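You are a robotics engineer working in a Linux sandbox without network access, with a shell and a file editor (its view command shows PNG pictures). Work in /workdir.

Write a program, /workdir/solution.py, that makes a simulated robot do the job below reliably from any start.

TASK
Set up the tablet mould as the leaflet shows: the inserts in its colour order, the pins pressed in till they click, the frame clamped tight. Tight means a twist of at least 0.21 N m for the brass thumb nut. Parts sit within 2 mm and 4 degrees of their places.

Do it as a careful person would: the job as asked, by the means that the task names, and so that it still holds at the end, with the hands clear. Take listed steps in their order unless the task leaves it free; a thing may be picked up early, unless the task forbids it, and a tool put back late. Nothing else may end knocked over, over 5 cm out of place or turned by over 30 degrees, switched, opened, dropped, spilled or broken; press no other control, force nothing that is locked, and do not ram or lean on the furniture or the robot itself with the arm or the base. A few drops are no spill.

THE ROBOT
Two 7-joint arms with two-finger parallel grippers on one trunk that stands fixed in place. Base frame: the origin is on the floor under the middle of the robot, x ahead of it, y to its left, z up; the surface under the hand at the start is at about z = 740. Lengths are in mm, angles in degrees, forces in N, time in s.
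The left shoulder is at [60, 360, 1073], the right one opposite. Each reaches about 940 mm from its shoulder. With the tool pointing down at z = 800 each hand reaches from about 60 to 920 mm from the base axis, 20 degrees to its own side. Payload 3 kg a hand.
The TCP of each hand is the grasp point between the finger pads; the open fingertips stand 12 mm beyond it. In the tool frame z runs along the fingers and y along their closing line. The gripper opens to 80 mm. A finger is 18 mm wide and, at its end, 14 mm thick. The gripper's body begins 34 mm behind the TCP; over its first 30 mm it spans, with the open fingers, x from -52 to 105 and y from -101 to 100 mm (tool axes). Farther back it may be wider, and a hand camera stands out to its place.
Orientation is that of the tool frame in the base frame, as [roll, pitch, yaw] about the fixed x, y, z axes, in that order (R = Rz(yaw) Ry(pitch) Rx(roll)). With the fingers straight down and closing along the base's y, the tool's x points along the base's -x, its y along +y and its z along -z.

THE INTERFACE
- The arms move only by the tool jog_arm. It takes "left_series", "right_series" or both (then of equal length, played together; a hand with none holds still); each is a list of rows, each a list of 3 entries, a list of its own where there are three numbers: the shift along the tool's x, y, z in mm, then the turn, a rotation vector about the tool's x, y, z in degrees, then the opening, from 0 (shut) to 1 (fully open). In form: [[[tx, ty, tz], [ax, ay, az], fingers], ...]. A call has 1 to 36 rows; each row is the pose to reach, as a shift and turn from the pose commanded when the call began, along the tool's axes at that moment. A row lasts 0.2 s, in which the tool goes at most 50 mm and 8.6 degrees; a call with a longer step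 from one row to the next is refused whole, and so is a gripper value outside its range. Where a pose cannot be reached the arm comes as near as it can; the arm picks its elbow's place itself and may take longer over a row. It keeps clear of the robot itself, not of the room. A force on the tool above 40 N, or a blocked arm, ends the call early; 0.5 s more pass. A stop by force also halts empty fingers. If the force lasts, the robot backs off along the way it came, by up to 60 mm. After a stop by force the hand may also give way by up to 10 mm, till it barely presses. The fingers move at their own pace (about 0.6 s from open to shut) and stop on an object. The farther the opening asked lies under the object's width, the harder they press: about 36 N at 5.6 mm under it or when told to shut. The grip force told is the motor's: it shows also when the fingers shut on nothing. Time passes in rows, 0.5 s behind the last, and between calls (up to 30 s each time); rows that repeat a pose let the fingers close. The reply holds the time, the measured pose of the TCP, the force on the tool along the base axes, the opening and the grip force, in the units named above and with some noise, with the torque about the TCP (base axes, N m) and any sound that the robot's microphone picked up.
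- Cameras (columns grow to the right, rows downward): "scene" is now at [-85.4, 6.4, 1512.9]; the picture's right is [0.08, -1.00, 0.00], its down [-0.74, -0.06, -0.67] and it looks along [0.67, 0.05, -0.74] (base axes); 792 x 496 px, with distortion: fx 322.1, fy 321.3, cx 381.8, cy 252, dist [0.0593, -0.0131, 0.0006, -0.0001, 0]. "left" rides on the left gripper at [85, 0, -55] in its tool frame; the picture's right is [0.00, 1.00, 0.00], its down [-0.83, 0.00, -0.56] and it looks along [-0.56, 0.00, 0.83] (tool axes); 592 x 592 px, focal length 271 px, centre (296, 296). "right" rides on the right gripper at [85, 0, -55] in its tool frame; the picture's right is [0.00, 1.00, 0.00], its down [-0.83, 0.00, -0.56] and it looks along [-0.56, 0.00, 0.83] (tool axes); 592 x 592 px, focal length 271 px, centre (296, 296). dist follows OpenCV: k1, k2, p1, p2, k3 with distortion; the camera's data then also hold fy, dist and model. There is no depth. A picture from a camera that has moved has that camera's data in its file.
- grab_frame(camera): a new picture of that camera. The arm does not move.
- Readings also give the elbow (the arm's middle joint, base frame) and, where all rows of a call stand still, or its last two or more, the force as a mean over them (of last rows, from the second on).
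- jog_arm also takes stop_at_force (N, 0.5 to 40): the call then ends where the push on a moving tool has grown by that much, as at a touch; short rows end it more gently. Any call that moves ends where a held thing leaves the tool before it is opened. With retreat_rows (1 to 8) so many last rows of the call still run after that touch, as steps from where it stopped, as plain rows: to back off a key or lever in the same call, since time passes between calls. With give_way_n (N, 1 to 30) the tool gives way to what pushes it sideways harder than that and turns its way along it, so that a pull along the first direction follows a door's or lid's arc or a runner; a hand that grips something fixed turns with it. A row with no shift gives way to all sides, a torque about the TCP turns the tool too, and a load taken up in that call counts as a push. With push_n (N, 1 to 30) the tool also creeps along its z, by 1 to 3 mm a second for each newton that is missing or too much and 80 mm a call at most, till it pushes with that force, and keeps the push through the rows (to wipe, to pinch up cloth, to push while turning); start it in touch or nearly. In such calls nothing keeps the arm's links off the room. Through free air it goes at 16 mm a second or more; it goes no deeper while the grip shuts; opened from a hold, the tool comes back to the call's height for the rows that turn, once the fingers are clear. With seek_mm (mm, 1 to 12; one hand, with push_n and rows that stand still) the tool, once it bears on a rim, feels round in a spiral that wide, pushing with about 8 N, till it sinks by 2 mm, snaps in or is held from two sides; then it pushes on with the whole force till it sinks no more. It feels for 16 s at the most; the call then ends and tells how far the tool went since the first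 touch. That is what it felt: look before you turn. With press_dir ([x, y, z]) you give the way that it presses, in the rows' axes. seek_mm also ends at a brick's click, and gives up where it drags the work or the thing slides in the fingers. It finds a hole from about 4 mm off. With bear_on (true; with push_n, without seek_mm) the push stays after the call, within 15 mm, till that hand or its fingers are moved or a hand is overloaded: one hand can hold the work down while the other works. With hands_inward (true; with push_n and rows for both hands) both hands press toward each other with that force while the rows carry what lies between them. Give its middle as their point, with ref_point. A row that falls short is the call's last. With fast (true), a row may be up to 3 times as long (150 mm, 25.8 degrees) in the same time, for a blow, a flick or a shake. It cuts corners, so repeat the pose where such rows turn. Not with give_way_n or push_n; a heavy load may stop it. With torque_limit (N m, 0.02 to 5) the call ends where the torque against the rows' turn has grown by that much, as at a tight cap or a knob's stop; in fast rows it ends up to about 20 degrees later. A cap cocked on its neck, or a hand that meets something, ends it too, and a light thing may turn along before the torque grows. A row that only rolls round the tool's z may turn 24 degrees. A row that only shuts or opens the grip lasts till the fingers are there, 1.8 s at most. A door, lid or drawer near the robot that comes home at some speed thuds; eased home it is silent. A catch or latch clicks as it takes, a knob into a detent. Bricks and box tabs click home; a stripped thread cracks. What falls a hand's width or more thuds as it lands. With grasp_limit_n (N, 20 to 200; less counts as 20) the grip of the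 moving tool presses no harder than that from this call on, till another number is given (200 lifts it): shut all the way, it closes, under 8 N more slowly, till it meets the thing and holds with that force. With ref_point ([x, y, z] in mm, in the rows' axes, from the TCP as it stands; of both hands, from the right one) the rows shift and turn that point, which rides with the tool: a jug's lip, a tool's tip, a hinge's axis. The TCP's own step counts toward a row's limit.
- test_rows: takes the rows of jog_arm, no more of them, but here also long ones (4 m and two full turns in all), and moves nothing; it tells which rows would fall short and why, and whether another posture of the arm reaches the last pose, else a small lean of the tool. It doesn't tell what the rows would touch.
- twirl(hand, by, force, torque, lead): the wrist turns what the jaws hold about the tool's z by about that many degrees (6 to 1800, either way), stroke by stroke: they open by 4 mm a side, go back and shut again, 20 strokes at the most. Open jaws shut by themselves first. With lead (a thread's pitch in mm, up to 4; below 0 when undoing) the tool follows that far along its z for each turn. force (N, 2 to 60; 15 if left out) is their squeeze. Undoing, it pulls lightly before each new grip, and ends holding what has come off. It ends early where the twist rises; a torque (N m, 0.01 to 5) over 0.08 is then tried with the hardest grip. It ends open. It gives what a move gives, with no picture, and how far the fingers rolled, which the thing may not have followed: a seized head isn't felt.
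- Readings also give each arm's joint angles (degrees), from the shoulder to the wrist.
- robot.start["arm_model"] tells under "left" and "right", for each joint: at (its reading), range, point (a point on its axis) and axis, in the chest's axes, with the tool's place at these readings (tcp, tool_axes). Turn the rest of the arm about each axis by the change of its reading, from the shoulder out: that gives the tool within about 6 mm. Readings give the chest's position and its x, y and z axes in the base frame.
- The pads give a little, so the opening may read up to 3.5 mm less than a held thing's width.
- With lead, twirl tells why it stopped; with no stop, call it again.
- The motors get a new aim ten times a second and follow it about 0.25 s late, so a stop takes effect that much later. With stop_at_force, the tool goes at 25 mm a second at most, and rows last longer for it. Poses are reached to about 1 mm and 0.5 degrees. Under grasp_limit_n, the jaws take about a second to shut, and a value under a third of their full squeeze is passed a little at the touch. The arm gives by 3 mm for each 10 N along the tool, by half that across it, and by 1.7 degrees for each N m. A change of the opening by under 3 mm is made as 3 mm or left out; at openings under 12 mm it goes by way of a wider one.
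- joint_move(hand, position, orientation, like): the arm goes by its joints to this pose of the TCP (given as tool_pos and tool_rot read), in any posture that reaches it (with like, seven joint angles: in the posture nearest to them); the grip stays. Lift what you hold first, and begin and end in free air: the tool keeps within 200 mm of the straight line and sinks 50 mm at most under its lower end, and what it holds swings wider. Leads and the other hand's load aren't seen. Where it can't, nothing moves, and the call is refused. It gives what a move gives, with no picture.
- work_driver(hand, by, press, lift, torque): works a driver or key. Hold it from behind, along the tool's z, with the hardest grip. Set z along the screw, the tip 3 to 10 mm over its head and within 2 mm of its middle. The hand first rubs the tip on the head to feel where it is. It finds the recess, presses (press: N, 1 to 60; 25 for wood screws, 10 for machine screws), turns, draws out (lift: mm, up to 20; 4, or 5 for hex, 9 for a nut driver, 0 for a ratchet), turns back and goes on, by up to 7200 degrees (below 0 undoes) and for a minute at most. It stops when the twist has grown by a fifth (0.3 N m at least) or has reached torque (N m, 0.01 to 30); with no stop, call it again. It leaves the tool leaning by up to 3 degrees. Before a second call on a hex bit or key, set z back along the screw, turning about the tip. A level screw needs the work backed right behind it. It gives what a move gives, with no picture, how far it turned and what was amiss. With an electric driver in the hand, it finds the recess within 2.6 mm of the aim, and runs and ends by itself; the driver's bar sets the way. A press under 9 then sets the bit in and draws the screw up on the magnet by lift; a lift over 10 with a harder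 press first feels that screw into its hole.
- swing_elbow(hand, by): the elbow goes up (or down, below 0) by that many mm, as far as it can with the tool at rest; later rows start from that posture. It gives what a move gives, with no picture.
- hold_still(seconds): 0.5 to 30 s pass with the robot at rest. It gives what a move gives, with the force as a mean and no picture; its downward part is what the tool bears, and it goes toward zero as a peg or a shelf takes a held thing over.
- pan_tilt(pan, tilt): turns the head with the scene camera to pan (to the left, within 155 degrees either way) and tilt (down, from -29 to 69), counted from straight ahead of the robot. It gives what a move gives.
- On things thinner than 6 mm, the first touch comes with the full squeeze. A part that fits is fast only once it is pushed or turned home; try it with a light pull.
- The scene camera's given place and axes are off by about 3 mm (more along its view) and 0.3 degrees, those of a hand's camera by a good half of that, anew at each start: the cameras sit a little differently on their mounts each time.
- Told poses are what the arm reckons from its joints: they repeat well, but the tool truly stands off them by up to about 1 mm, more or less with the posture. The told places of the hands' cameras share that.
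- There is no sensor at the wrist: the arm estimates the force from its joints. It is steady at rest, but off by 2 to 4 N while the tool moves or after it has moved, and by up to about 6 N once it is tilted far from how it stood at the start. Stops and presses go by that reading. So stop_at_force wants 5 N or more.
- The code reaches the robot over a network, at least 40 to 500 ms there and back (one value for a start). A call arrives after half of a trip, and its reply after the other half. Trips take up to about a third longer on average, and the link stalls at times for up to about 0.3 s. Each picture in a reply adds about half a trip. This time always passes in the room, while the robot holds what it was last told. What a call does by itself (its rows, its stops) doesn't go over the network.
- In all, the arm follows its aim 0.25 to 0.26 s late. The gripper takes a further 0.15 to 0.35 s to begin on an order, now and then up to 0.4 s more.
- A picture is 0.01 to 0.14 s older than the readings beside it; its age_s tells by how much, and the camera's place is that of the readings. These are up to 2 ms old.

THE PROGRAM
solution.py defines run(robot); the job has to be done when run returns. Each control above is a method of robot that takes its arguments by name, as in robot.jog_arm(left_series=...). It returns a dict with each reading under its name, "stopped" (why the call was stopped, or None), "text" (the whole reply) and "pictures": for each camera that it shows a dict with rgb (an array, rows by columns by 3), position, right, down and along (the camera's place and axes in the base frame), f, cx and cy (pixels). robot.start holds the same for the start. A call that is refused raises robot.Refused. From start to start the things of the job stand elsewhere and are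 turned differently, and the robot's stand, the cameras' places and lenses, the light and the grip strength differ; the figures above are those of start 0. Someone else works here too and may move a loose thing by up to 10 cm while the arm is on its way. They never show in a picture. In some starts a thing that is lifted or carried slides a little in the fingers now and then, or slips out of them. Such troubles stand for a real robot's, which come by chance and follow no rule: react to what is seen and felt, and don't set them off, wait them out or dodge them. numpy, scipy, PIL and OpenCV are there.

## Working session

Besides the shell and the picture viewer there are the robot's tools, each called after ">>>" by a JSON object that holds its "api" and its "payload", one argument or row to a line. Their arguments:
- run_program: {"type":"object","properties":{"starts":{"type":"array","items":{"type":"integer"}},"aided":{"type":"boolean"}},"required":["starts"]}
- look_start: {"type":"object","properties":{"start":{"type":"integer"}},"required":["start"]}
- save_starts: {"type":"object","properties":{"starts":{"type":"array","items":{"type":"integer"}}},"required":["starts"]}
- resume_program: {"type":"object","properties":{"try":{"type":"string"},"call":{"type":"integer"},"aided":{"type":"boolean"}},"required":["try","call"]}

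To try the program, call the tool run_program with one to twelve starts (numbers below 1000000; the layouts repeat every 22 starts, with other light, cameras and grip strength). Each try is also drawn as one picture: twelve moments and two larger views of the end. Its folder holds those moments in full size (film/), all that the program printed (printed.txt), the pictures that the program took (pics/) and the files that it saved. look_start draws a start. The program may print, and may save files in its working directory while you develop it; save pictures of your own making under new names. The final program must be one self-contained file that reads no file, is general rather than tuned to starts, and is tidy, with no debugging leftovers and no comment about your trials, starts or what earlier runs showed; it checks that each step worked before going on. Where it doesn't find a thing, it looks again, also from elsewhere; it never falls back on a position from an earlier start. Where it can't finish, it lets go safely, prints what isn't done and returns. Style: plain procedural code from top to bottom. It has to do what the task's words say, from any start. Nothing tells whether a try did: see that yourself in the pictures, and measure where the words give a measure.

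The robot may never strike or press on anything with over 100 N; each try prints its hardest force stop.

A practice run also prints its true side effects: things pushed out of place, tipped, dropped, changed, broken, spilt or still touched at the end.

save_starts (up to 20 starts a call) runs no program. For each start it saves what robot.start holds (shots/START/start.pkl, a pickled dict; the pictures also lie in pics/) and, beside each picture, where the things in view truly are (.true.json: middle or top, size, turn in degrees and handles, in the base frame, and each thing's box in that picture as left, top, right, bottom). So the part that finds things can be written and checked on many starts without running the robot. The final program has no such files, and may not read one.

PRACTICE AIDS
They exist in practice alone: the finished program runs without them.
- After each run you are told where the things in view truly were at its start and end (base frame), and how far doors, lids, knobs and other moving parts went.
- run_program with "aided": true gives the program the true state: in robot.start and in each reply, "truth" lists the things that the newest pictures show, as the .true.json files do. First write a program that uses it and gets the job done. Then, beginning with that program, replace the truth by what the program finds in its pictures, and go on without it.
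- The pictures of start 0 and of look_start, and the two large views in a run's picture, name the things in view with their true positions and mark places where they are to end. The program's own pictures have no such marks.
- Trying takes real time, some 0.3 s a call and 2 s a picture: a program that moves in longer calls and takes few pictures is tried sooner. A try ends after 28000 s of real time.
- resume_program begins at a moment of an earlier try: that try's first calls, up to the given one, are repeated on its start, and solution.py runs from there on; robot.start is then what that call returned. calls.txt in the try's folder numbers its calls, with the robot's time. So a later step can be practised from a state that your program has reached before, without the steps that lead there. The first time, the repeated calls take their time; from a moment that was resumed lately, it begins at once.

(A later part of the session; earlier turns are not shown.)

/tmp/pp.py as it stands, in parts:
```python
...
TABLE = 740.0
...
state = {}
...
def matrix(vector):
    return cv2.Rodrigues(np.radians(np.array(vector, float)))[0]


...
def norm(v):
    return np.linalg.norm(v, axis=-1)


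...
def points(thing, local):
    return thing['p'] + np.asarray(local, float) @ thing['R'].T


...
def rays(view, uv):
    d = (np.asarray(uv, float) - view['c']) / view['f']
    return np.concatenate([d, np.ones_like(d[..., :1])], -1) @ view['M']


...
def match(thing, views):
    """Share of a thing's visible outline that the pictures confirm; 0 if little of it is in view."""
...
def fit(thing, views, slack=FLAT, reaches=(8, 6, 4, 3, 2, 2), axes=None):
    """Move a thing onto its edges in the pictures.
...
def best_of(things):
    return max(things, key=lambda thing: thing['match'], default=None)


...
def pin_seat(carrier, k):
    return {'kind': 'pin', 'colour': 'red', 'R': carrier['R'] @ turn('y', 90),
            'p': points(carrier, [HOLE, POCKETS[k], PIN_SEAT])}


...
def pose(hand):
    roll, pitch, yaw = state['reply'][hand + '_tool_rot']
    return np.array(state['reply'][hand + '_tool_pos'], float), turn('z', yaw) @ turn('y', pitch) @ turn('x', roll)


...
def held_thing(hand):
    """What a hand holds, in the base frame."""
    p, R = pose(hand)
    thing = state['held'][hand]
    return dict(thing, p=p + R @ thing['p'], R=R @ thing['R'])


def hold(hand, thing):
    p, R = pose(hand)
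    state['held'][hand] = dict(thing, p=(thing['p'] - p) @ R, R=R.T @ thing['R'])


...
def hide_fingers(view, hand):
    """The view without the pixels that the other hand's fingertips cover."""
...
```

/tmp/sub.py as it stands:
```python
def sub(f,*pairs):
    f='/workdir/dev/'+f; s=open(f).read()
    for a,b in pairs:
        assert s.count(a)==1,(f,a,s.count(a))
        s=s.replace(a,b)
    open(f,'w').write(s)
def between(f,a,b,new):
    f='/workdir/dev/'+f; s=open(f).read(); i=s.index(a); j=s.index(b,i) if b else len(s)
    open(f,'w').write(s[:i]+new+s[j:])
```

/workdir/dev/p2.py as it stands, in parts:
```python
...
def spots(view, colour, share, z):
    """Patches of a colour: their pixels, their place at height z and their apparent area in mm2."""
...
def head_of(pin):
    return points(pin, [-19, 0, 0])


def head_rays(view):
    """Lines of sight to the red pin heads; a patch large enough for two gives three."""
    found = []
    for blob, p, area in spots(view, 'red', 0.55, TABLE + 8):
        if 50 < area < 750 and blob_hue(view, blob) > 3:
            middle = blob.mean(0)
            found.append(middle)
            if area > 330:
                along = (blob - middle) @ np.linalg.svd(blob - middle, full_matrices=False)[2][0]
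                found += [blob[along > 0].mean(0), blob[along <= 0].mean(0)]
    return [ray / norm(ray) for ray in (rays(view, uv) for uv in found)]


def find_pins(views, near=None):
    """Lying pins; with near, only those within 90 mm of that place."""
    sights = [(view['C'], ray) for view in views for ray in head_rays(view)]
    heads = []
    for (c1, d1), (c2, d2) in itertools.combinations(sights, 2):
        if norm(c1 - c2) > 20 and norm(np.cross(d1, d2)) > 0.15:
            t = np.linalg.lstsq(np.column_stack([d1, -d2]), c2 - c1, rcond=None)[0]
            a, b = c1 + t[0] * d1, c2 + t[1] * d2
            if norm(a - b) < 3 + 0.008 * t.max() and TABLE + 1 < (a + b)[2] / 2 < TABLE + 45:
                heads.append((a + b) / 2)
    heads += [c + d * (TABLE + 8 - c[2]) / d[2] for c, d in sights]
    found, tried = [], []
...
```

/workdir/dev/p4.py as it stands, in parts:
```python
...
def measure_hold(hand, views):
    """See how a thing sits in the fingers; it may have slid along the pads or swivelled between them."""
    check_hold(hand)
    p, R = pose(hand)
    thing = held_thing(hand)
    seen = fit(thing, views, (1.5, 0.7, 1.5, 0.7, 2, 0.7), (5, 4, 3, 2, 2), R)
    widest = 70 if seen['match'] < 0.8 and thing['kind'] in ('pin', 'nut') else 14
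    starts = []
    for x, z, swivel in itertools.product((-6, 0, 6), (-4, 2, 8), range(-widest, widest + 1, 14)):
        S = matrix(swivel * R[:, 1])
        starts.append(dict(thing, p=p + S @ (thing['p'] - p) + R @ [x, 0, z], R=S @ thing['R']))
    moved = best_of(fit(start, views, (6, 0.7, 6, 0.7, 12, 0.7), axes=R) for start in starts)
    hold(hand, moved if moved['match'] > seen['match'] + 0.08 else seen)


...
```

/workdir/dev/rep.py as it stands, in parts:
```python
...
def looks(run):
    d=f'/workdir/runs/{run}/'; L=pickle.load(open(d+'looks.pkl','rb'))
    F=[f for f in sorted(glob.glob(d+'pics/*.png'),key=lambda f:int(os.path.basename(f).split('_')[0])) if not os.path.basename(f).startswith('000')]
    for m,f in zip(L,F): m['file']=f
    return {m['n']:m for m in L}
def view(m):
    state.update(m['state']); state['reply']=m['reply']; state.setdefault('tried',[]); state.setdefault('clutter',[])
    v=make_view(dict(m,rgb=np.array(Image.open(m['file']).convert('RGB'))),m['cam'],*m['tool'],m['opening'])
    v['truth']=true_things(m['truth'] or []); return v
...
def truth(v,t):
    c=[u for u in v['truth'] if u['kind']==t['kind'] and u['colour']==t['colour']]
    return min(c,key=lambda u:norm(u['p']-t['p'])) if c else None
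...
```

```bash
cd /workdir/dev; cat data.py; ls ../runs | tr '\n' ' '; python3 - <<'EOF'
exec(open('/workdir/dev/rep.py').read())
L=looks('025_start35')
for n in (392,393,400,401):
    m=L[n]; print(n,m['cam'],m['callers'][:6],[ (u['name'],u['centre'],u.get('yaw'),u.get('tilt'),u.get('size')) for u in m['truth'] if 'core pin' in u['name'] and u['centre'][2]>800])
print([u for u in L[400]['truth'] if 'core pin' in u['name']][0])
EOF
```

```text
import glob, pickle, json, numpy as np
from PIL import Image
from scipy.spatial.transform import Rotation as Rot
def survey(s, run='013'):
    d=f'/workdir/runs/{run}_start{s}/'
    M=pickle.load(open(d+'meta.pkl','rb')); F=sorted(glob.glob(d+'pics/*.png'))[3:]
    out=[]
    for m,f in zip(M,F):
        if m['cam']=='scene': continue
        m['rgb']=np.array(Image.open(f).convert('RGB')); m['file']=f; out.append(m)
    return out
def shots(s):
    st=pickle.load(open(f'/workdir/shots/{s}/start.pkl','rb')); out=[]
    for h in ('left','right'):
        m=dict(st['pictures'][h]); m['cam']=h; m['opening']=80; m['tag']='start'
        m['tool']=(np.array(st[h+'_tool_pos']),Rot.from_euler('xyz',st[h+'_tool_rot'],degrees=True).as_matrix())
        t=json.load(open(f'/workdir/shots/{s}/pics/000_{h}.true.json')); m['truth']=t if isinstance(t,list) else t.get('things',t)
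        m['file']=f'/workdir/shots/{s}/pics/000_{h}.png'; out.append(m)
    return out
SURVEY=[0,2,7,8,12,15,16,21]
NAMES={'carrier':('carrier',None),'clamp':('frame',None),'pin block':('block','wood'),'arched':('insert','pink'),'pointed':('insert','blue'),'oval':('insert','green'),'oblong':('insert','purple'),'thumb nut':('nut','brass'),'core pin':('pin','red')}
def true_things(truth):
    out=[]
    for t in truth:
        if 'yaw' not in t: continue
        for k,(kind,col) in NAMES.items():
            if k in t['name'] and 'leaflet' not in t['name']:
                p=np.array(t['centre'],float)
                if kind=='carrier': p[2]=751
                out.append({'kind':kind,'colour':col,'p':p,'R':Rot.from_euler('z',t['yaw']+90,degrees=True).as_matrix(),'tilt':t.get('tilt')})
    return out
def draw(P,v,thing,im,o=(0,0),s=1,col=(255,0,0)):
    import cv2
    for (A,B),n,sg in P.edges(thing,v):
        for a,b in zip(P.project(v,A),P.project(v,B)):
            if max(abs(a).max(),abs(b).max())<2000: cv2.line(im,tuple(((a+0.5-o)*s).astype(int).tolist()),tuple(((b+0.5-o)*s).astype(int).tolist()),col,1)
def views(P,s,run='013'):
    ms=survey(s,run); P.state['gain']={}; P.state['mount']={}
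    for h in P.SIDE:
        P.state['mount'][h]=np.median([P.mount_error(P.make_view(m,h,*m['tool'],80))[0] for m in [m for m in ms if m['cam']==h][:3]],0)
    vs=[]
    for m in ms:
        v=P.make_view(m,m['cam'],*m['tool'],m['opening']); v['tag']=m['tag']; v['truth']=true_things(m['truth']); v['raw']=m['truth']; vs.append(v)
    return vs
003_start7 004_start0 005_start0 006_start0 007_start0 008_start0 009_start0 010_start0 011_start0 012_start0 013_start0 013_start12 013_start15 013_start16 013_start2 013_start21 013_start7 013_start8 014_start0 014_start17 014_start19 014_start3 015_start0 016_start0 016_start17 016_start19 016_start3 017_start0 017_start1 017_start13 017_start19 018_start0 018_start1 018_start13 018_start19 019_start0 019_start13 019_start17 019_start3 020_start0 020_start1 020_start17 020_start3 021_start1 021_start2 021_start4 021_start7 022_start18 022_start4 022_start5 022_start9 023_start37 023_start38 023_start42 023_start43 024_start28 024_start30 024_start32 024_start65 025_start22 025_start29 025_start33 025_start34 025_start35 025_start36 025_start41 025_start52 392 right ['f', 'look', 'pass_on', 'hand_over', 'g', 'set_pin'] [('core pin', [694.0, -10.0, 878.0], -79.0, 27, [15.0, 15.0, 52.0])]
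393 left ['f', 'look', 'pass_on', 'hand_over', 'g', 'set_pin'] [('core pin', [694.0, -10.0, 878.0], -79.0, 27, [15.0, 15.0, 52.0])]
400 left ['f', 'look', 'hand_over', 'g', 'set_pin', 'g'] [('core pin', [694.0, -10.0, 878.0], -79.0, 27, [15.0, 15.0, 52.0])]
401 right ['f', 'look', 'hand_over', 'g', 'set_pin', 'g'] [('core pin', [694.0, -10.0, 878.0], -79.0, 27, [15.0, 15.0, 52.0])]
{'name': 'core pin', 'centre': [826.0, 250.0, 772.0], 'size': [15.0, 15.0, 52.0], 'yaw': -38.0, 'tilt': 0, 'foot_top_z': [746.0, 798.0]}
```

```bash
cd /workdir/dev; cat > /tmp/b1.py <<'EOF'
exec(open('/workdir/dev/rep.py').read())
import copy
cases=[]
for run in sorted(os.listdir('/workdir/runs')):
    if run[:3]<'022': continue
    L=looks(run)
    for n,m in L.items():
        if 'hand_over' in m['callers'] and 'pass_on' not in m['callers'] and n+1 in L and 'hand_over' in L[n+1]['callers']:
            tr=[u for u in (m['truth'] or [])+(L[n+1]['truth'] or []) if 'core pin' in u['name'] and u['centre'][2]>830]
            if tr: cases.append((run,n,m,L[n+1],tr[0]))
print(len(cases))
out=[]
for run,n,m,m2,tr in cases:
    hand=m['cam']; v1=view(m); v2=view(m2); v2=hide_fingers(v2,hand); views=[v1,v2]
    p,R=pose(hand); thing=held_thing(hand)
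    cands=[]
    seen = fit(thing, views, (1.5, 0.7, 1.5, 0.7, 2, 0.7), (5, 4, 3, 2, 2), R)
    cands.append(('seen',seen))
    for x, z, swivel in itertools.product((-3, 0, 3), (-2, 2), range(-21, 22, 7)):
        S = matrix(swivel * R[:, 1])
        st=dict(thing, p=p + S @ (thing['p'] - p) + R @ [x, 0, z], R=S @ thing['R'])
        cands.append(((x,z,swivel),fit(st, views, (6, 0.7, 6, 0.7, 12, 0.7), axes=R)))
    rec=[]
    for tag,c in cands:
        tilt=np.degrees(np.arccos(-c['R'][2,0])); tip=points(c,[26,0,0])
        rec.append((tag,match(c,[v1]),match(c,[v2]),c['match'],tilt,c['p']-tr['centre']))
    out.append((run,n,tr['tilt'],np.degrees(np.arccos(-thing['R'][2,0])),rec))
pickle.dump(out,open('/tmp/b1.pkl','wb'))
for run,n,tt,t0,rec in out:
    s=rec[0]; b=max(rec,key=lambda r:r[3]); b2=max(rec,key=lambda r:r[2]); b3=max(rec,key=lambda r:r[1]+r[2])
    print(run[4:],n,'true',tt,'prior %.0f'%t0,'| seen %.0f m%.2f/%.2f'%(s[4],s[1],s[2]),s[5],'| best %.0f m%.2f/%.2f'%(b[4],b[1],b[2]),b[5],'| side %.0f | sum %.0f'%(b2[4],b3[4]))
EOF
time python3 /tmp/b1.py
```

```text
80
start18 210 true 28 prior 27 | seen 27 m0.89/0.92 [ 0.2 -0.  -0.2] | best 27 m0.89/0.94 [ 0.2  1.2 -0.7] | side 28 | sum 27
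start18 255 true 32 prior 30 | seen 30 m0.89/0.78 [-0.3  2.1 -0.4] | best 31 m0.88/0.95 [-0.3  0.4  0.4] | side 31 | sum 31
start18 305 true 28 prior 26 | seen 27 m0.87/0.92 [-0.6 -0.  -0.2] | best 28 m0.87/0.94 [-0.6 -0.4  0. ] | side 28 | sum 28
start18 351 true 28 prior 29 | seen 28 m0.78/0.90 [0.3 0.8 0.9] | best 25 m0.80/0.93 [ 0.3 -0.3  0.2] | side 30 | sum 25
start4 184 true 26 prior 27 | seen 26 m0.88/0.84 [0.3 0.3 0.5] | best 25 m0.90/0.93 [ 0.3  2.7 -0.7] | side 23 | sum 25
start4 227 true 26 prior 27 | seen 26 m0.76/0.77 [ 0.7 -2.2  0.5] | best 22 m0.84/0.89 [ 0.6  1.9 -1.5] | side 22 | sum 22
start4 276 true 27 prior 29 | seen 27 m0.66/0.92 [-0.6  1.   0.5] | best 25 m0.68/0.93 [-0.6  0.2  0. ] | side 25 | sum 25
start4 340 true 25 prior 30 | seen 28 m0.76/0.68 [ 0.  -1.3  0.9] | best 24 m0.83/0.92 [ 0.   1.8 -1.1] | side 24 | sum 24
start5 201 true 27 prior 27 | seen 26 m0.85/0.79 [-0.8 -0.6  0.7] | best 25 m0.86/0.88 [-0.8  2.2 -0.3] | side 25 | sum 25
start5 245 true 31 prior 31 | seen 30 m0.87/0.90 [-0.8  0.4 -0.4] | best 30 m0.87/0.91 [-0.8  0.1 -0.3] | side 30 | sum 30
start5 313 true 27 prior 27 | seen 26 m0.83/0.79 [0.4 0.6 0.1] | best 20 m0.81/0.84 [ 0.4 -0.7 -1.1] | side 20 | sum 20
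start5 380 true 29 prior 28 | seen 27 m0.84/0.78 [-0.1  0.3  0.6] | best 23 m0.82/0.91 [-0.1 -1.  -0.5] | side 23 | sum 23
start9 186 true 29 prior 31 | seen 30 m0.83/0.79 [-0.1 -0.7 -0.2] | best 29 m0.87/0.88 [-0.1  1.4 -1.4] | side 29 | sum 29
start9 228 true 31 prior 31 | seen 31 m0.90/0.80 [0.3 0.  0.5] | best 31 m0.90/0.92 [ 0.3  2.4 -0.6] | side 32 | sum 31
start9 272 true 31 prior 31 | seen 31 m0.83/0.79 [ 0.4 -0.3  0.2] | best 31 m0.85/0.89 [ 0.4  1.  -0.7] | side 32 | sum 31
start9 339 true 26 prior 28 | seen 27 m0.89/0.74 [ 0.5 -0.7  0.4] | best 26 m0.90/0.88 [ 0.5  1.  -0.4] | side 25 | sum 26
start37 211 true 27 prior 28 | seen 26 m0.78/0.65 [-0.2 -0.8  1. ] | best 24 m0.82/0.86 [-0.2  1.3 -0.2] | side 24 | sum 24
start37 255 true 33 prior 30 | seen 31 m0.85/0.92 [ 0.2  0.6 -0.4] | best 32 m0.85/0.92 [ 0.2  1.3 -0.6] | side 32 | sum 32
start37 326 true 35 prior 33 | seen 34 m0.81/0.95 [-0.4  1.  -0.5] | best 34 m0.82/0.95 [-0.4  1.5 -0.7] | side 34 | sum 34
start37 399 true 33 prior 32 | seen 32 m0.85/0.86 [-0.3  2.4  0.3] | best 32 m0.87/0.91 [-0.3  0.8 -0.4] | side 32 | sum 32
start38 186 true 31 prior 30 | seen 30 m0.86/0.88 [-0.4  1.7 -1. ] | best 30 m0.85/0.91 [-0.4  1.1 -0.7] | side 30 | sum 30
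start38 230 true 34 prior 34 | seen 33 m0.80/0.95 [-0.6 -0.1 -0.6] | best 33 m0.80/0.95 [-0.6  0.4 -0.8] | side 33 | sum 33
start38 302 true 26 prior 27 | seen 26 m0.90/0.88 [ 0.5 -0.3  0.5] | best 24 m0.91/0.91 [ 0.5  1.2 -0.3] | side 24 | sum 24
start38 347 true 33 prior 34 | seen 32 m0.80/0.85 [ 0.  -1.3  0. ] | best 29 m0.85/0.92 [ 0.1  0.3 -1.2] | side 30 | sum 29
start42 202 true 32 prior 30 | seen 30 m0.89/0.92 [-0.2  1.  -0.3] | best 31 m0.89/0.93 [-0.2  1.1 -0.3] | side 31 | sum 31
start42 246 true 29 prior 30 | seen 28 m0.84/0.91 [ 0.4 -0.9  0.4] | best 26 m0.85/0.92 [ 0.4 -0.8  0. ] | side 32 | sum 26
start42 291 true 31 prior 30 | seen 30 m0.91/0.91 [0.7 0.7 0.2] | best 29 m0.91/0.93 [0.7 0.5 0.3] | side 30 | sum 29
start42 335 true 35 prior 31 | seen 32 m0.90/0.88 [ 0.   1.9 -0.6] | best 33 m0.90/0.89 [ 0.   2.3 -0.7] | side 34 | sum 34
start43 203 true 28 prior 32 | seen 30 m0.70/0.82 [ 0.7 -1.6  1.1] | best 26 m0.73/0.91 [ 0.6 -0.6  0.2] | side 26 | sum 26
start43 247 true 28 prior 26 | seen 27 m0.86/0.83 [ 0.3  2.7 -0.4] | best 28 m0.86/0.88 [ 0.3  1.8 -0.1] | side 27 | sum 28
start43 357 true 31 prior 31 | seen 30 m0.82/0.89 [-0.5  1.5 -0.2] | best 29 m0.82/0.91 [-0.5  2.1 -0.7] | side 30 | sum 29
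start28 180 true 32 prior 30 | seen 29 m0.67/0.93 [ 0.3 -0.5 -0.7] | best 29 m0.67/0.93 [ 0.3 -0.5 -0.7] | side 29 | sum 29
start28 225 true 26 prior 29 | seen 27 m0.85/0.79 [ 0.2 -1.2  1.3] | best 23 m0.87/0.91 [0.2 0.4 0.2] | side 23 | sum 23
start28 267 true 27 prior 27 | seen 27 m0.70/0.85 [-0.4  0.1  0.2] | best 26 m0.72/0.88 [-0.4 -1.4 -0.3] | side 25 | sum 25
start28 311 true 28 prior 26 | seen 26 m0.88/0.93 [ 0.3  1.4 -0. ] | best 26 m0.89/0.91 [0.3 1.1 0.1] | side 26 | sum 26
start30 206 true 27 prior 27 | seen 27 m0.88/0.88 [ 0.3 -0.2  0.6] | best 26 m0.88/0.93 [0.3 0.9 0.2] | side 25 | sum 26
start30 249 true 31 prior 31 | seen 30 m0.83/0.87 [-0.2  0.6 -0.6] | best 28 m0.84/0.99 [-0.2  0.1 -0.9] | side 28 | sum 28
start30 293 true 27 prior 28 | seen 26 m0.89/0.80 [ 0.5 -0.6 -0.1] | best 24 m0.90/0.91 [ 0.5  0.2 -0.8] | side 24 | sum 24
start30 360 true 27 prior 28 | seen 27 m0.90/0.82 [-0.3 -0.2 -0.2] | best 26 m0.90/0.91 [-0.3  0.7 -0.8] | side 26 | sum 26
start32 212 true 42 prior 44 | seen 43 m0.70/0.68 [0.3 1.  0.3] | best 44 m0.74/0.84 [0.2 2.2 2.1] | side 56 | sum 44
start32 257 true 32 prior 29 | seen 30 m0.89/0.90 [0.2 1.8 0. ] | best 30 m0.89/0.90 [0.2 1.8 0. ] | side 32 | sum 32
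start32 301 true 32 prior 29 | seen 30 m0.82/0.91 [ 0.4  0.5 -0.7] | best 30 m0.83/0.92 [ 0.4  2.  -1.3] | side 31 | sum 30
start32 348 true 31 prior 31 | seen 29 m0.81/0.79 [0.2 0.4 0.2] | best 27 m0.82/0.83 [ 0.2  0.6 -0.2] | side 28 | sum 28
start65 212 true 28 prior 31 | seen 30 m0.79/0.95 [-0.8 -1.   0.4] | best 29 m0.82/0.95 [-0.8 -1.4  1.1] | side 36 | sum 29
start65 276 true 27 prior 27 | seen 25 m0.77/0.58 [0.5 0.8 1. ] | best 22 m0.80/0.85 [ 0.5 -1.1 -0.2] | side 20 | sum 20
start65 322 true 32 prior 30 | seen 31 m0.87/0.72 [-0.2  0.6 -0. ] | best 31 m0.86/0.95 [-0.2 -1.5  1. ] | side 32 | sum 31
start65 394 true 31 prior 29 | seen 30 m0.86/0.77 [-0.8  0.1 -0.1] | best 31 m0.85/0.94 [-0.8 -2.7  1.1] | side 31 | sum 31
start22 186 true 26 prior 28 | seen 27 m0.77/0.81 [ 0.5 -0.7  0.4] | best 25 m0.84/0.92 [ 0.4  2.3 -1.2] | side 25 | sum 25
start22 228 true 26 prior 29 | seen 28 m0.80/0.88 [-0.5  1.1  0.3] | best 28 m0.80/0.88 [-0.5  1.1  0.3] | side 35 | sum 28
start22 269 true 30 prior 32 | seen 30 m0.77/0.95 [ 0.4 -0.6  0.9] | best 28 m0.78/0.95 [ 0.4 -0.8  0.8] | side 27 | sum 28
start22 336 true 27 prior 28 | seen 27 m0.73/0.94 [-0.2 -0.5  0.9] | best 26 m0.75/0.94 [-0.2  0.4  0.5] | side 25 | sum 26
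start29 186 true 28 prior 27 | seen 26 m0.92/0.90 [-0.5  2.2  0. ] | best 26 m0.92/0.90 [-0.5  2.4 -0.1] | side 26 | sum 26
start29 229 true 28 prior 26 | seen 26 m0.81/0.79 [ 0.2 -0.3 -0.5] | best 25 m0.81/0.82 [ 0.2  0.2 -0.8] | side 25 | sum 25
start29 272 true 33 prior 33 | seen 32 m0.88/0.93 [ 0.5  0.6 -0.1] | best 32 m0.88/0.93 [0.5 0.6 0.1] | side 32 | sum 32
start29 317 true 31 prior 30 | seen 30 m0.71/0.91 [-0.7  0.1 -0.6] | best 30 m0.71/0.93 [-0.7 -0.1 -0.7] | side 30 | sum 30
start33 182 true 27 prior 27 | seen 27 m0.91/0.87 [-0.1  0.3  0.7] | best 27 m0.91/0.95 [-0.1 -0.7  0.3] | side 27 | sum 27
start33 230 true 32 prior 29 | seen 31 m0.77/0.95 [-0.2 -0.4  0.6] | best 31 m0.77/0.95 [-0.2 -0.4  0.6] | side 33 | sum 33
start33 274 true 28 prior 27 | seen 27 m0.84/0.86 [ 0.3  0.6 -0.3] | best 27 m0.84/0.86 [ 0.3  0.6 -0.3] | side 28 | sum 28
start33 416 true 26 prior 29 | seen 27 m0.87/0.94 [ 0.4 -1.1  0.3] | best 25 m0.88/0.97 [ 0.4 -1.2  0.1] | side 25 | sum 25
start34 179 true 71 prior 45 | seen 55 m0.59/0.55 [ 0.1  0.3 -4.7] | best 71 m0.63/0.86 [ 0.1  3.  -2. ] | side 72 | sum 71
start34 223 true 28 prior 25 | seen 26 m0.89/0.86 [-0.5  1.  -0.4] | best 27 m0.89/0.90 [-0.5 -0.1 -0. ] | side 27 | sum 27
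start34 272 true 29 prior 28 | seen 28 m0.85/0.93 [-0.3 -1.7 -0.1] | best 29 m0.86/0.95 [-0.3 -1.   0.2] | side 29 | sum 29
start35 357 true 32 prior 30 | seen 30 m0.87/0.90 [ 0.1  0.4 -0. ] | best 31 m0.88/0.94 [ 0.  -1.8  1.1] | side 31 | sum 31
start35 400 true 27 prior 37 | seen 34 m0.59/0.68 [-0.7 -3.3  0.9] | best 28 m0.71/0.96 [-0.7  0.7 -0.5] | side 28 | sum 28
start35 454 true 32 prior 30 | seen 30 m0.90/0.86 [-0.2  1.6 -1.1] | best 31 m0.90/0.94 [-0.2 -0.7 -0. ] | side 31 | sum 31
start35 545 true 35 prior 33 | seen 34 m0.82/0.82 [ 0.3  2.6 -0.5] | best 34 m0.84/0.96 [0.3 0.5 0.4] | side 35 | sum 34
start35 654 true 30 prior 27 | seen 28 m0.74/0.94 [-0.3 -0.7  0. ] | best 28 m0.79/0.98 [-0.3  0.8 -0.4] | side 28 | sum 28
start35 718 true 30 prior 30 | seen 30 m0.74/0.96 [-0.5 -0.8  0.5] | best 30 m0.74/0.96 [-0.5 -0.8  0.5] | side 30 | sum 30
start36 178 true 27 prior 27 | seen 26 m0.91/0.87 [-0.1  0.8  0.2] | best 24 m0.91/0.89 [-0.1  1.3 -0.3] | side 24 | sum 24
start36 223 true 27 prior 27 | seen 26 m0.90/0.83 [-0.3 -0.1 -0.1] | best 24 m0.91/0.90 [-0.3 -0.7 -0.5] | side 24 | sum 24
start36 269 true 28 prior 27 | seen 27 m0.85/0.92 [ 0.3  0.4 -0.2] | best 27 m0.88/0.92 [ 0.3  1.1 -0.4] | side 27 | sum 27
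start36 313 true 26 prior 28 | seen 27 m0.92/0.86 [0.3 0.8 0.2] | best 25 m0.91/0.93 [ 0.3 -0.8 -0.6] | side 25 | sum 25
start41 181 true 27 prior 28 | seen 27 m0.82/0.93 [0.6 1.6 0.3] | best 26 m0.82/0.94 [0.6 1.9 0.1] | side 26 | sum 26
start41 225 true 28 prior 26 | seen 26 m0.71/0.84 [ 0.8 -0.2 -0.2] | best 25 m0.71/0.89 [ 0.8  3.8 -1.7] | side 33 | sum 25
start41 272 true 28 prior 28 | seen 28 m0.77/0.86 [0.8 0.1 0.6] | best 27 m0.78/0.90 [ 0.8  1.2 -0.1] | side 27 | sum 27
start41 336 true 32 prior 30 | seen 30 m0.75/0.58 [ 0.5 -2.3 -0.1] | best 31 m0.78/0.91 [0.5 0.5 1.1] | side 31 | sum 31
start52 182 true 31 prior 30 | seen 30 m0.85/0.89 [ 0.2  0.8 -0.3] | best 31 m0.85/0.90 [ 0.2 -0.5  0.3] | side 31 | sum 31
start52 227 true 31 prior 31 | seen 31 m0.86/0.86 [ 0.6 -0.6  0.9] | best 30 m0.88/0.90 [ 0.6  1.4 -0.1] | side 30 | sum 30
start52 280 true 31 prior 31 | seen 30 m0.79/0.86 [ 0.2  0.9 -0.1] | best 28 m0.80/0.98 [ 0.1  0.5 -0.4] | side 29 | sum 29
start52 346 true 26 prior 28 | seen 27 m0.86/0.77 [ 0.5 -0.7  0.9] | best 23 m0.86/0.91 [0.5 0.4 0. ] | side 23 | sum 23
real	0m52.918s
user	0m51.717s
sys	0m0.344s
```

```bash
cd /workdir/dev; cat > /tmp/e2.py <<'EOF'
exec(open('/tmp/sub.py').read())
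sub('p4.py',
("""    starts = []
    for x, z, swivel in itertools.product((-6, 0, 6), (-4, 2, 8), range(-widest, widest + 1, 14)):
        S = matrix(swivel * R[:, 1])
        starts.append(dict(thing, p=p + S @ (thing['p'] - p) + R @ [x, 0, z], R=S @ thing['R']))
    moved = best_of(fit(start, views, (6, 0.7, 6, 0.7, 12, 0.7), axes=R) for start in starts)
    hold(hand, moved if moved['match'] > seen['match'] + 0.08 else seen)
""","""    for search in (((-6, 0, 6), (-4, 2, 8), range(-widest, widest + 1, 14)), ((-3, 0, 3), (-2, 0, 2), range(-14, 15, 7))):
        starts = []
        for x, z, swivel in itertools.product(*search):
            S = matrix(swivel * R[:, 1])
            starts.append(dict(thing, p=p + S @ (thing['p'] - p) + R @ [x, 0, z], R=S @ thing['R']))
        thing = best_of(fit(start, views, (6, 0.7, 6, 0.7, 12, 0.7), axes=R) for start in starts)
        if thing['match'] < seen['match'] + 0.08:
            thing = seen
            break
    hold(hand, thing)
"""))
sub('p2.py',
("""def head_rays(view):
    \"\"\"Lines of sight to the red pin heads; a patch large enough for two gives three.\"\"\"
    found = []
    for blob, p, area in spots(view, 'red', 0.55, TABLE + 8):""","""def head_rays(view, z):
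    \"\"\"Lines of sight to red pin heads at about this height; a patch large enough for two gives three.\"\"\"
    found = []
    for blob, p, area in spots(view, 'red', 0.55, z):"""),
("""    return [ray / norm(ray) for ray in (rays(view, uv) for uv in found)]


def find_pins(views, near=None):
    \"\"\"Lying pins; with near, only those within 90 mm of that place.\"\"\"
    sights = [(view['C'], ray) for view in views for ray in head_rays(view)]
    heads = []
    for (c1, d1), (c2, d2) in itertools.combinations(sights, 2):
        if norm(c1 - c2) > 20 and norm(np.cross(d1, d2)) > 0.15:
            t = np.linalg.lstsq(np.column_stack([d1, -d2]), c2 - c1, rcond=None)[0]
            a, b = c1 + t[0] * d1, c2 + t[1] * d2
            if norm(a - b) < 3 + 0.008 * t.max() and TABLE + 1 < (a + b)[2] / 2 < TABLE + 45:
                heads.append((a + b) / 2)
""","""    return [(view['C'], ray / norm(ray)) for ray in (rays(view, uv) for uv in found)]


def crossings(sights):
    \"\"\"The places where lines of sight from different cameras meet.\"\"\"
    places = []
    for (c1, d1), (c2, d2) in itertools.combinations(sights, 2):
        if norm(c1 - c2) > 20 and norm(np.cross(d1, d2)) > 0.15:
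            t = np.linalg.lstsq(np.column_stack([d1, -d2]), c2 - c1, rcond=None)[0]
            a, b = c1 + t[0] * d1, c2 + t[1] * d2
            if norm(a - b) < 3 + 0.008 * t.max():
                places.append((a + b) / 2)
    return places


def find_pins(views, near=None):
    \"\"\"Lying pins; with near, only those within 90 mm of that place.\"\"\"
    sights = [sight for view in views for sight in head_rays(view, TABLE + 8)]
    heads = [head for head in crossings(sights) if TABLE + 1 < head[2] < TABLE + 45]
"""))
EOF
python3 /tmp/e2.py; cat > /tmp/b2.py <<'EOF'
exec(open('/workdir/dev/rep.py').read())
for run in sorted(os.listdir('/workdir/runs')):
    if run[:3]<'020': continue
    L=looks(run); ns=[n for n,m in L.items() if 'press_pin' in m['callers'] and 'inspect' in m['callers']]
    for a,b in zip(ns[::2],ns[1::2]):
        views=[view(L[a]),view(L[b])]; c=state['carrier']; k=c['pinned'][-1]
        s=''
        seat=pin_seat(c,k); home=head_of(seat)
        tr=truth(views[1],seat) or truth(views[0],seat)
        heads=crossings([x for v in views for x in head_rays(v,home[2])])
        h=min(heads,key=lambda h:norm(h-home),default=None)
        others=[min([norm(h-head_of(pin_seat(c,j))) for h in heads],default=99) for j in range(4) if j not in c['pinned']]
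        print(run,b,k,None if h is None else h-home,'true',None if tr is None else (tr['p']-seat['p'],tr['tilt']),'empty',np.array(others))
EOF
python3 /tmp/b2.py > /tmp/b2.txt; wc -l /tmp/b2.txt; cut -c5- /tmp/b2.txt | sed 's/array//; s/  */ /g' | awk '{print}' | head -130
```

```text
101 /tmp/b2.txt
start1 199 0 [-0.5 -0.4 -0.1] true (([-0.2, -0.1, 0. ]), 1) empty [ 67.5 135.5 203.5]
start1 244 1 [0. 0.8 0. ] true (([-0.9, -0.2, 0. ]), 1) empty [ 68.8 136.8]
start1 310 2 [0. 0.4 0.2] true (([0.2, 1. , 0. ]), 1) empty [68.4]
start17 228 0 [ 0.2 -0. -0.4] true (([ 0.8, -0.3, 0. ]), 0) empty [ 68. 136. 204.]
start17 272 1 [0.5 0.7 0.8] true (([0.1, 1.1, 0. ]), 1) empty [ 68.7 136.7]
start17 318 2 [0. 1.1 0.5] true (([0.6, 0.8, 0. ]), 0) empty [69.1]
start17 382 3 [-0.1 0.1 1.4] true (([-0.3, -0.1, 0. ]), 0) empty []
start1 256 0 [-0.4 -0.2 0.6] true (([ 0. , -0.2, 0. ]), 1) empty [ 67.8 135.8 203.8]
start1 301 1 [0.5 0.5 1.1] true (([0.4, 0.4, 0. ]), 1) empty [ 68.5 136.5]
start1 367 2 [-0.4 0.3 1.7] true (([-0.6, -0.1, 0. ]), 1) empty [68.3]
start1 434 3 [0.6 0.6 0.3] true (([0.2, 1. , 0. ]), 1) empty []
start2 221 3 [ 1. 0.5 -0.4] true (([0.2, 0.4, 0. ]), 0) empty [203.4 135.4 67.4]
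start2 266 2 [ 0.9 0.4 -0.4] true (([-0.4, -0.3, 0. ]), 1) empty [135.6 67.6]
start2 309 0 [ 0.7 -1.1 0.4] true (([ 0.4, -1.5, 0. ]), 1) empty [67.]
start2 406 1 [ 0.6 1. -0.1] true (([-0.6, 0.1, 0. ]), 0) empty []
start4 211 0 [-0.1 0.1 0.5] true (([-0. , 0.1, 0. ]), 0) empty [ 68.1 136.1 204.1]
start4 256 1 [-0.1 0.7 1. ] true (([-0.7, 0.7, 0. ]), 0) empty [ 68.7 100.7]
start4 302 3 [ 0.7 -1.8 0.8] true (([-0.3, -0.8, 0. ]), 1) empty [56.]
start7 219 3 [ 0.4 -0.2 1.6] true (([ 0.6, -0. , 0. ]), 1) empty [203.7 135.7 67.7]
start7 264 2 [ 0.2 -0.2 1.9] true (([0.3, 0.6, 0. ]), 0) empty [135.8 67.8]
start7 308 1 [ 0.7 0.7 -0.5] true (([0.8, 1.2, 0. ]), 0) empty [68.6]
start7 399 0 [ 1.6 1.1 -0.2] true (([1.1, 1.7, 0. ]), 1) empty []
start18 228 0 [-0. 0.1 -0.1] true (([1.1, 0.9, 0. ]), 0) empty [ 68.1 136.1 204.1]
start18 277 1 [-0.1 2.1 1.1] true (([1. , 2.1, 0. ]), 1) empty [ 70.1 138.1]
start18 324 2 [1.5 3.1 0.3] true (([0.2, 2.1, 0. ]), 1) empty [71.1]
start18 368 3 [0.5 0.5 0.4] true (([-0.3, -0.1, 0. ]), 1) empty []
start4 200 0 [-0.2 0.3 0.2] true (([-0.3, -0.5, 0. ]), 0) empty [ 68.3 136.3 204.3]
start4 245 1 [-0.4 -0.1 2.1] true (([-1.1, -1.1, 0. ]), 1) empty [68. 98.5]
start4 292 3 [ 0.7 -1.7 0.8] true (([-0.4, -0.6, 0. ]), 0) empty [57.1]
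start4 357 2 [0.1 0.2 1.1] true (([-0.5, -0.6, 0. ]), 0) empty []
start5 217 0 [-0.6 0.7 0.2] true (([ 0.9, -0.1, 0. ]), 1) empty [ 68.7 136.7 204.7]
start5 262 1 [ 0.5 0.1 -0.3] true (([ 1.8, -0.1, 0. ]), 0) empty [ 68.1 136.1]
start5 329 3 [ 0.1 -0.1 1.3] true (([-0.3, 0.6, 0. ]), 1) empty [68.1]
start5 397 2 [-1. 0.1 -0.8] true (([ 0.4, -0.4, 0. ]), 1) empty []
start9 202 0 [ 0.4 -0.4 -0.1] true (([ 0.4, -0.4, 0. ]), 0) empty [ 67.6 135.6 203.6]
start9 244 1 [ 1. 0.7 -0. ] true (([-0.1, 0.2, 0. ]), 0) empty [ 68.8 136.8]
start9 288 2 [0.1 0.6 1. ] true (([-0. , 0.7, 0. ]), 1) empty [68.6]
start9 356 3 [-0.5 -0.7 1. ] true (([ 0. , -0.4, 0. ]), 1) empty []
start37 228 3 [-0.1 0.4 2.1] true (([-0.1, 0.5, 0. ]), 1) empty [190.3 129.9 68.4]
start37 298 2 [-0. -0.3 2.5] true (([ 0. , -0.2, 1. ]), 1) empty [95.6 67.8]
start37 344 1 [ 1. 0.1 -1.1] true (([ 0.4, -0.3, 0. ]), 1) empty [68.1]
start37 415 0 [ 0.7 0.2 -1.2] true (([ 0.3, -0.3, 0. ]), 1) empty []
start38 203 0 [-0.2 -0.2 -0.6] true (([ 0.4, -0.4, 0. ]), 0) empty [ 67.8 135.8 203.8]
start38 248 1 [-0. 0.6 2. ] true (([-0.1, 0.2, 0. ]), 1) empty [ 68.6 136.6]
start38 318 2 [-1.4 0.4 1.2] true (([-1.1, -0.8, 0. ]), 1) empty [68.4]
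start38 364 3 [-0.2 -0.9 0.5] true (([-0.7, -1.4, 0. ]), 1) empty []
start42 220 0 [ 0.8 -0.2 -0.4] true (([ 0.8, -0.9, 0. ]), 1) empty [ 67.8 135.8 203.8]
start42 263 1 [0.5 0. 0.4] true (([ 0.1, -0.7, 0. ]), 1) empty [ 68. 136.]
start42 308 2 [0. 0.3 1.2] true (([0.5, 0.5, 0. ]), 0) empty [68.3]
start42 355 3 [1.3 0.6 0.4] true (([0.1, 0.4, 1. ]), 0) empty []
start43 219 0 [ 0.2 -1.4 -0.2] true (([ 0.1, -1.2, 0. ]), 1) empty [ 66.6 134.6 202.6]
start43 264 1 [ 0.8 0.2 -0.6] true (([ 0.1, -0.1, 0. ]), 0) empty [ 68.2 136.2]
start43 373 2 [ 0.6 -0. 0.4] true (([ 0.5, -0.5, 0. ]), 0) empty [68.]
start28 198 3 [0.2 0.3 0.4] true (([0.2, 0.1, 0. ]), 1) empty [136.8 90.1 67.7]
start28 241 0 [-0.2 -0.2 -0.1] true (([ 0.3, -0.2, 0. ]), 1) empty [67.8 82.3]
start28 284 2 [ 0.8 -0.7 0.3] true (([ 0.7, -0.2, 0. ]), 0) empty [55.5]
start28 329 1 [0. 0. 1.3] true (([-0., -0., 0.]), 1) empty []
start30 223 0 [ 0.5 0.1 -0.2] true (([ 0.8, -0.6, 0. ]), 1) empty [ 68.1 136.1 204.1]
start30 266 3 [1. 0.5 1.3] true (([0.1, 0.3, 0. ]), 0) empty [135.5 67.6]
start30 309 1 [1. 1.2 0.9] true (([-0.1, 0.3, 0. ]), 1) empty [58.1]
start30 376 2 [0.4 0.1 0.5] true (([ 0.2, -0.4, 0. ]), 0) empty []
start32 230 3 [0.1 0.7 0.3] true (([-0.4, 0. , 0. ]), 0) empty [203.4 135.4 67.4]
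start32 274 0 [-0.4 0. 1.1] true (([-0.3, -1.2, 0. ]), 1) empty [ 68.1 136.1]
start32 318 1 [-0.3 0.4 0.6] true (([-0.4, -0.6, 0. ]), 1) empty [68.5]
start32 364 2 [-0.7 -0.7 1.7] true (([-1.4, -1.5, 0. ]), 1) empty []
start65 229 0 [-0.3 -0.2 0.5] true (([0.4, 0.1, 0. ]), 0) empty [ 67.8 135.8 203.8]
start65 295 3 [-0.7 0.8 1.5] true (([0.2, 1.1, 0. ]), 1) empty [135.2 67.2]
start65 338 1 [-0.1 0.2 1.2] true (([0.4, 0.8, 0. ]), 0) empty [56.7]
start65 410 2 [0.5 1. 0.1] true (([0.5, 0.9, 0. ]), 1) empty []
start22 202 0 [-0.3 -0.8 0.2] true (([-0.7, -0.8, 1. ]), 0) empty [ 67.2 135.2 203.2]
start22 244 3 [0.6 0.4 0.1] true (([0.1, 0.5, 0. ]), 1) empty [135.6 67.6]
start22 286 1 [-0.6 0.5 2.4] true (([0.2, 0.4, 0. ]), 0) empty [68.6]
start22 353 2 [ 0. -0.7 -0.5] true (([-1.2, -1.3, 0. ]), 1) empty []
start29 202 3 [0.8 0. 0.7] true (([0.2, 0.1, 0. ]), 1) empty [203.9 135.9 67.9]
start29 245 2 [-0.5 1. 1.6] true (([0.8, 0. , 0. ]), 1) empty [137. 69.1]
start29 289 1 [ 1.1 -0.2 0.4] true (([1.4, 0.7, 0. ]), 1) empty [67.7]
start29 335 0 [2.1 0.7 0.4] true (([2.3, 1.6, 0. ]), 0) empty []
start33 201 3 [-0.5 0.3 1.4] true (([0.4, 0.2, 0. ]), 1) empty [203.7 135.7 67.7]
start33 247 0 [-0.2 0.2 0.5] true (([0.4, 0.3, 0. ]), 1) empty [ 68.2 136.2]
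start33 290 1 [0.6 0.7 0.3] true (([0.2, 1.3, 0. ]), 0) empty [54.]
start33 432 2 [-0.3 0. 0.9] true (([0. , 0.2, 0. ]), 1) empty []
start34 196 0 [ 1. -0.8 -1. ] true (([ 1.2, -0.4, 0. ]), 1) empty [ 67.3 135.2 188.2]
start34 241 1 [-0.7 1. 1.6] true (([-0.4, 1.5, 0. ]), 1) empty [ 69. 137.]
start34 290 3 [-0. -1.7 0.4] true (([ 0.2, -0.6, 0. ]), 1) empty [58.5]
start35 373 0 [ 0.8 0.1 -0.5] true (([0.3, 0.6, 0. ]), 0) empty [ 68.1 136.1 204.1]
start35 418 1 [ 4.7 -2.2 6. ] true (([ 2.7, -0.5, 6. ]), 6) empty [ 66.2 133.9]
start35 594 1 [-38.3 8.9 -23. ] true (([-22.4, 1.8, -7. ]), 84) empty [ 89.2 151.9]
start35 670 1 [0.4 0.7 0.8] true (([0.6, 1.4, 0. ]), 0) empty [ 68.7 136.7]
start35 738 2 [-0.6 0.6 1.2] true (([-0., 1., 0.]), 0) empty [68.6]
start36 196 0 [-0.1 0.2 0.1] true (([0.5, 0.4, 0. ]), 1) empty [ 68.2 136.2 204.2]
start36 241 3 [ 0.1 -0.2 0.5] true (([ 0.1, -0.1, 0. ]), 0) empty [136.2 68.2]
start36 286 1 [0.7 0.3 0.9] true (([-0. , 0.8, 0. ]), 0) empty [52.]
start36 330 2 [ 0.5 -1.8 0.5] true (([ 0.1, -1.7, 0. ]), 0) empty []
start41 197 0 [ 0.1 -0.8 0.1] true (([-0.7, -0.1, 0. ]), 1) empty [ 67.2 135.2 203.2]
start41 243 1 [-0. 0.9 0.7] true (([-0.5, 0.2, 0. ]), 1) empty [ 68.9 136.9]
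start41 289 2 [0.1 0.7 0.9] true (([0. , 1.1, 0. ]), 1) empty [68.7]
start41 353 3 [ 0.4 0.2 -0.2] true (([-0.1, -0.1, 0. ]), 1) empty []
start52 199 0 [ 0.4 -0.6 0.3] true (([ 0.4, -0.8, 0. ]), 1) empty [ 67.4 135.4 203.4]
start52 251 1 [ 0.6 -0.5 1.4] true (([-0. , -0.8, 1. ]), 1) empty [ 67.5 135.5]
start52 298 3 [0.2 1. 1.4] true (([-0.2, 0.2, 0. ]), 0) empty [55.6]
start52 362 2 [ 0.9 -0.4 -0.6] true (([-0.2, -0.6, 0. ]), 1) empty []
```

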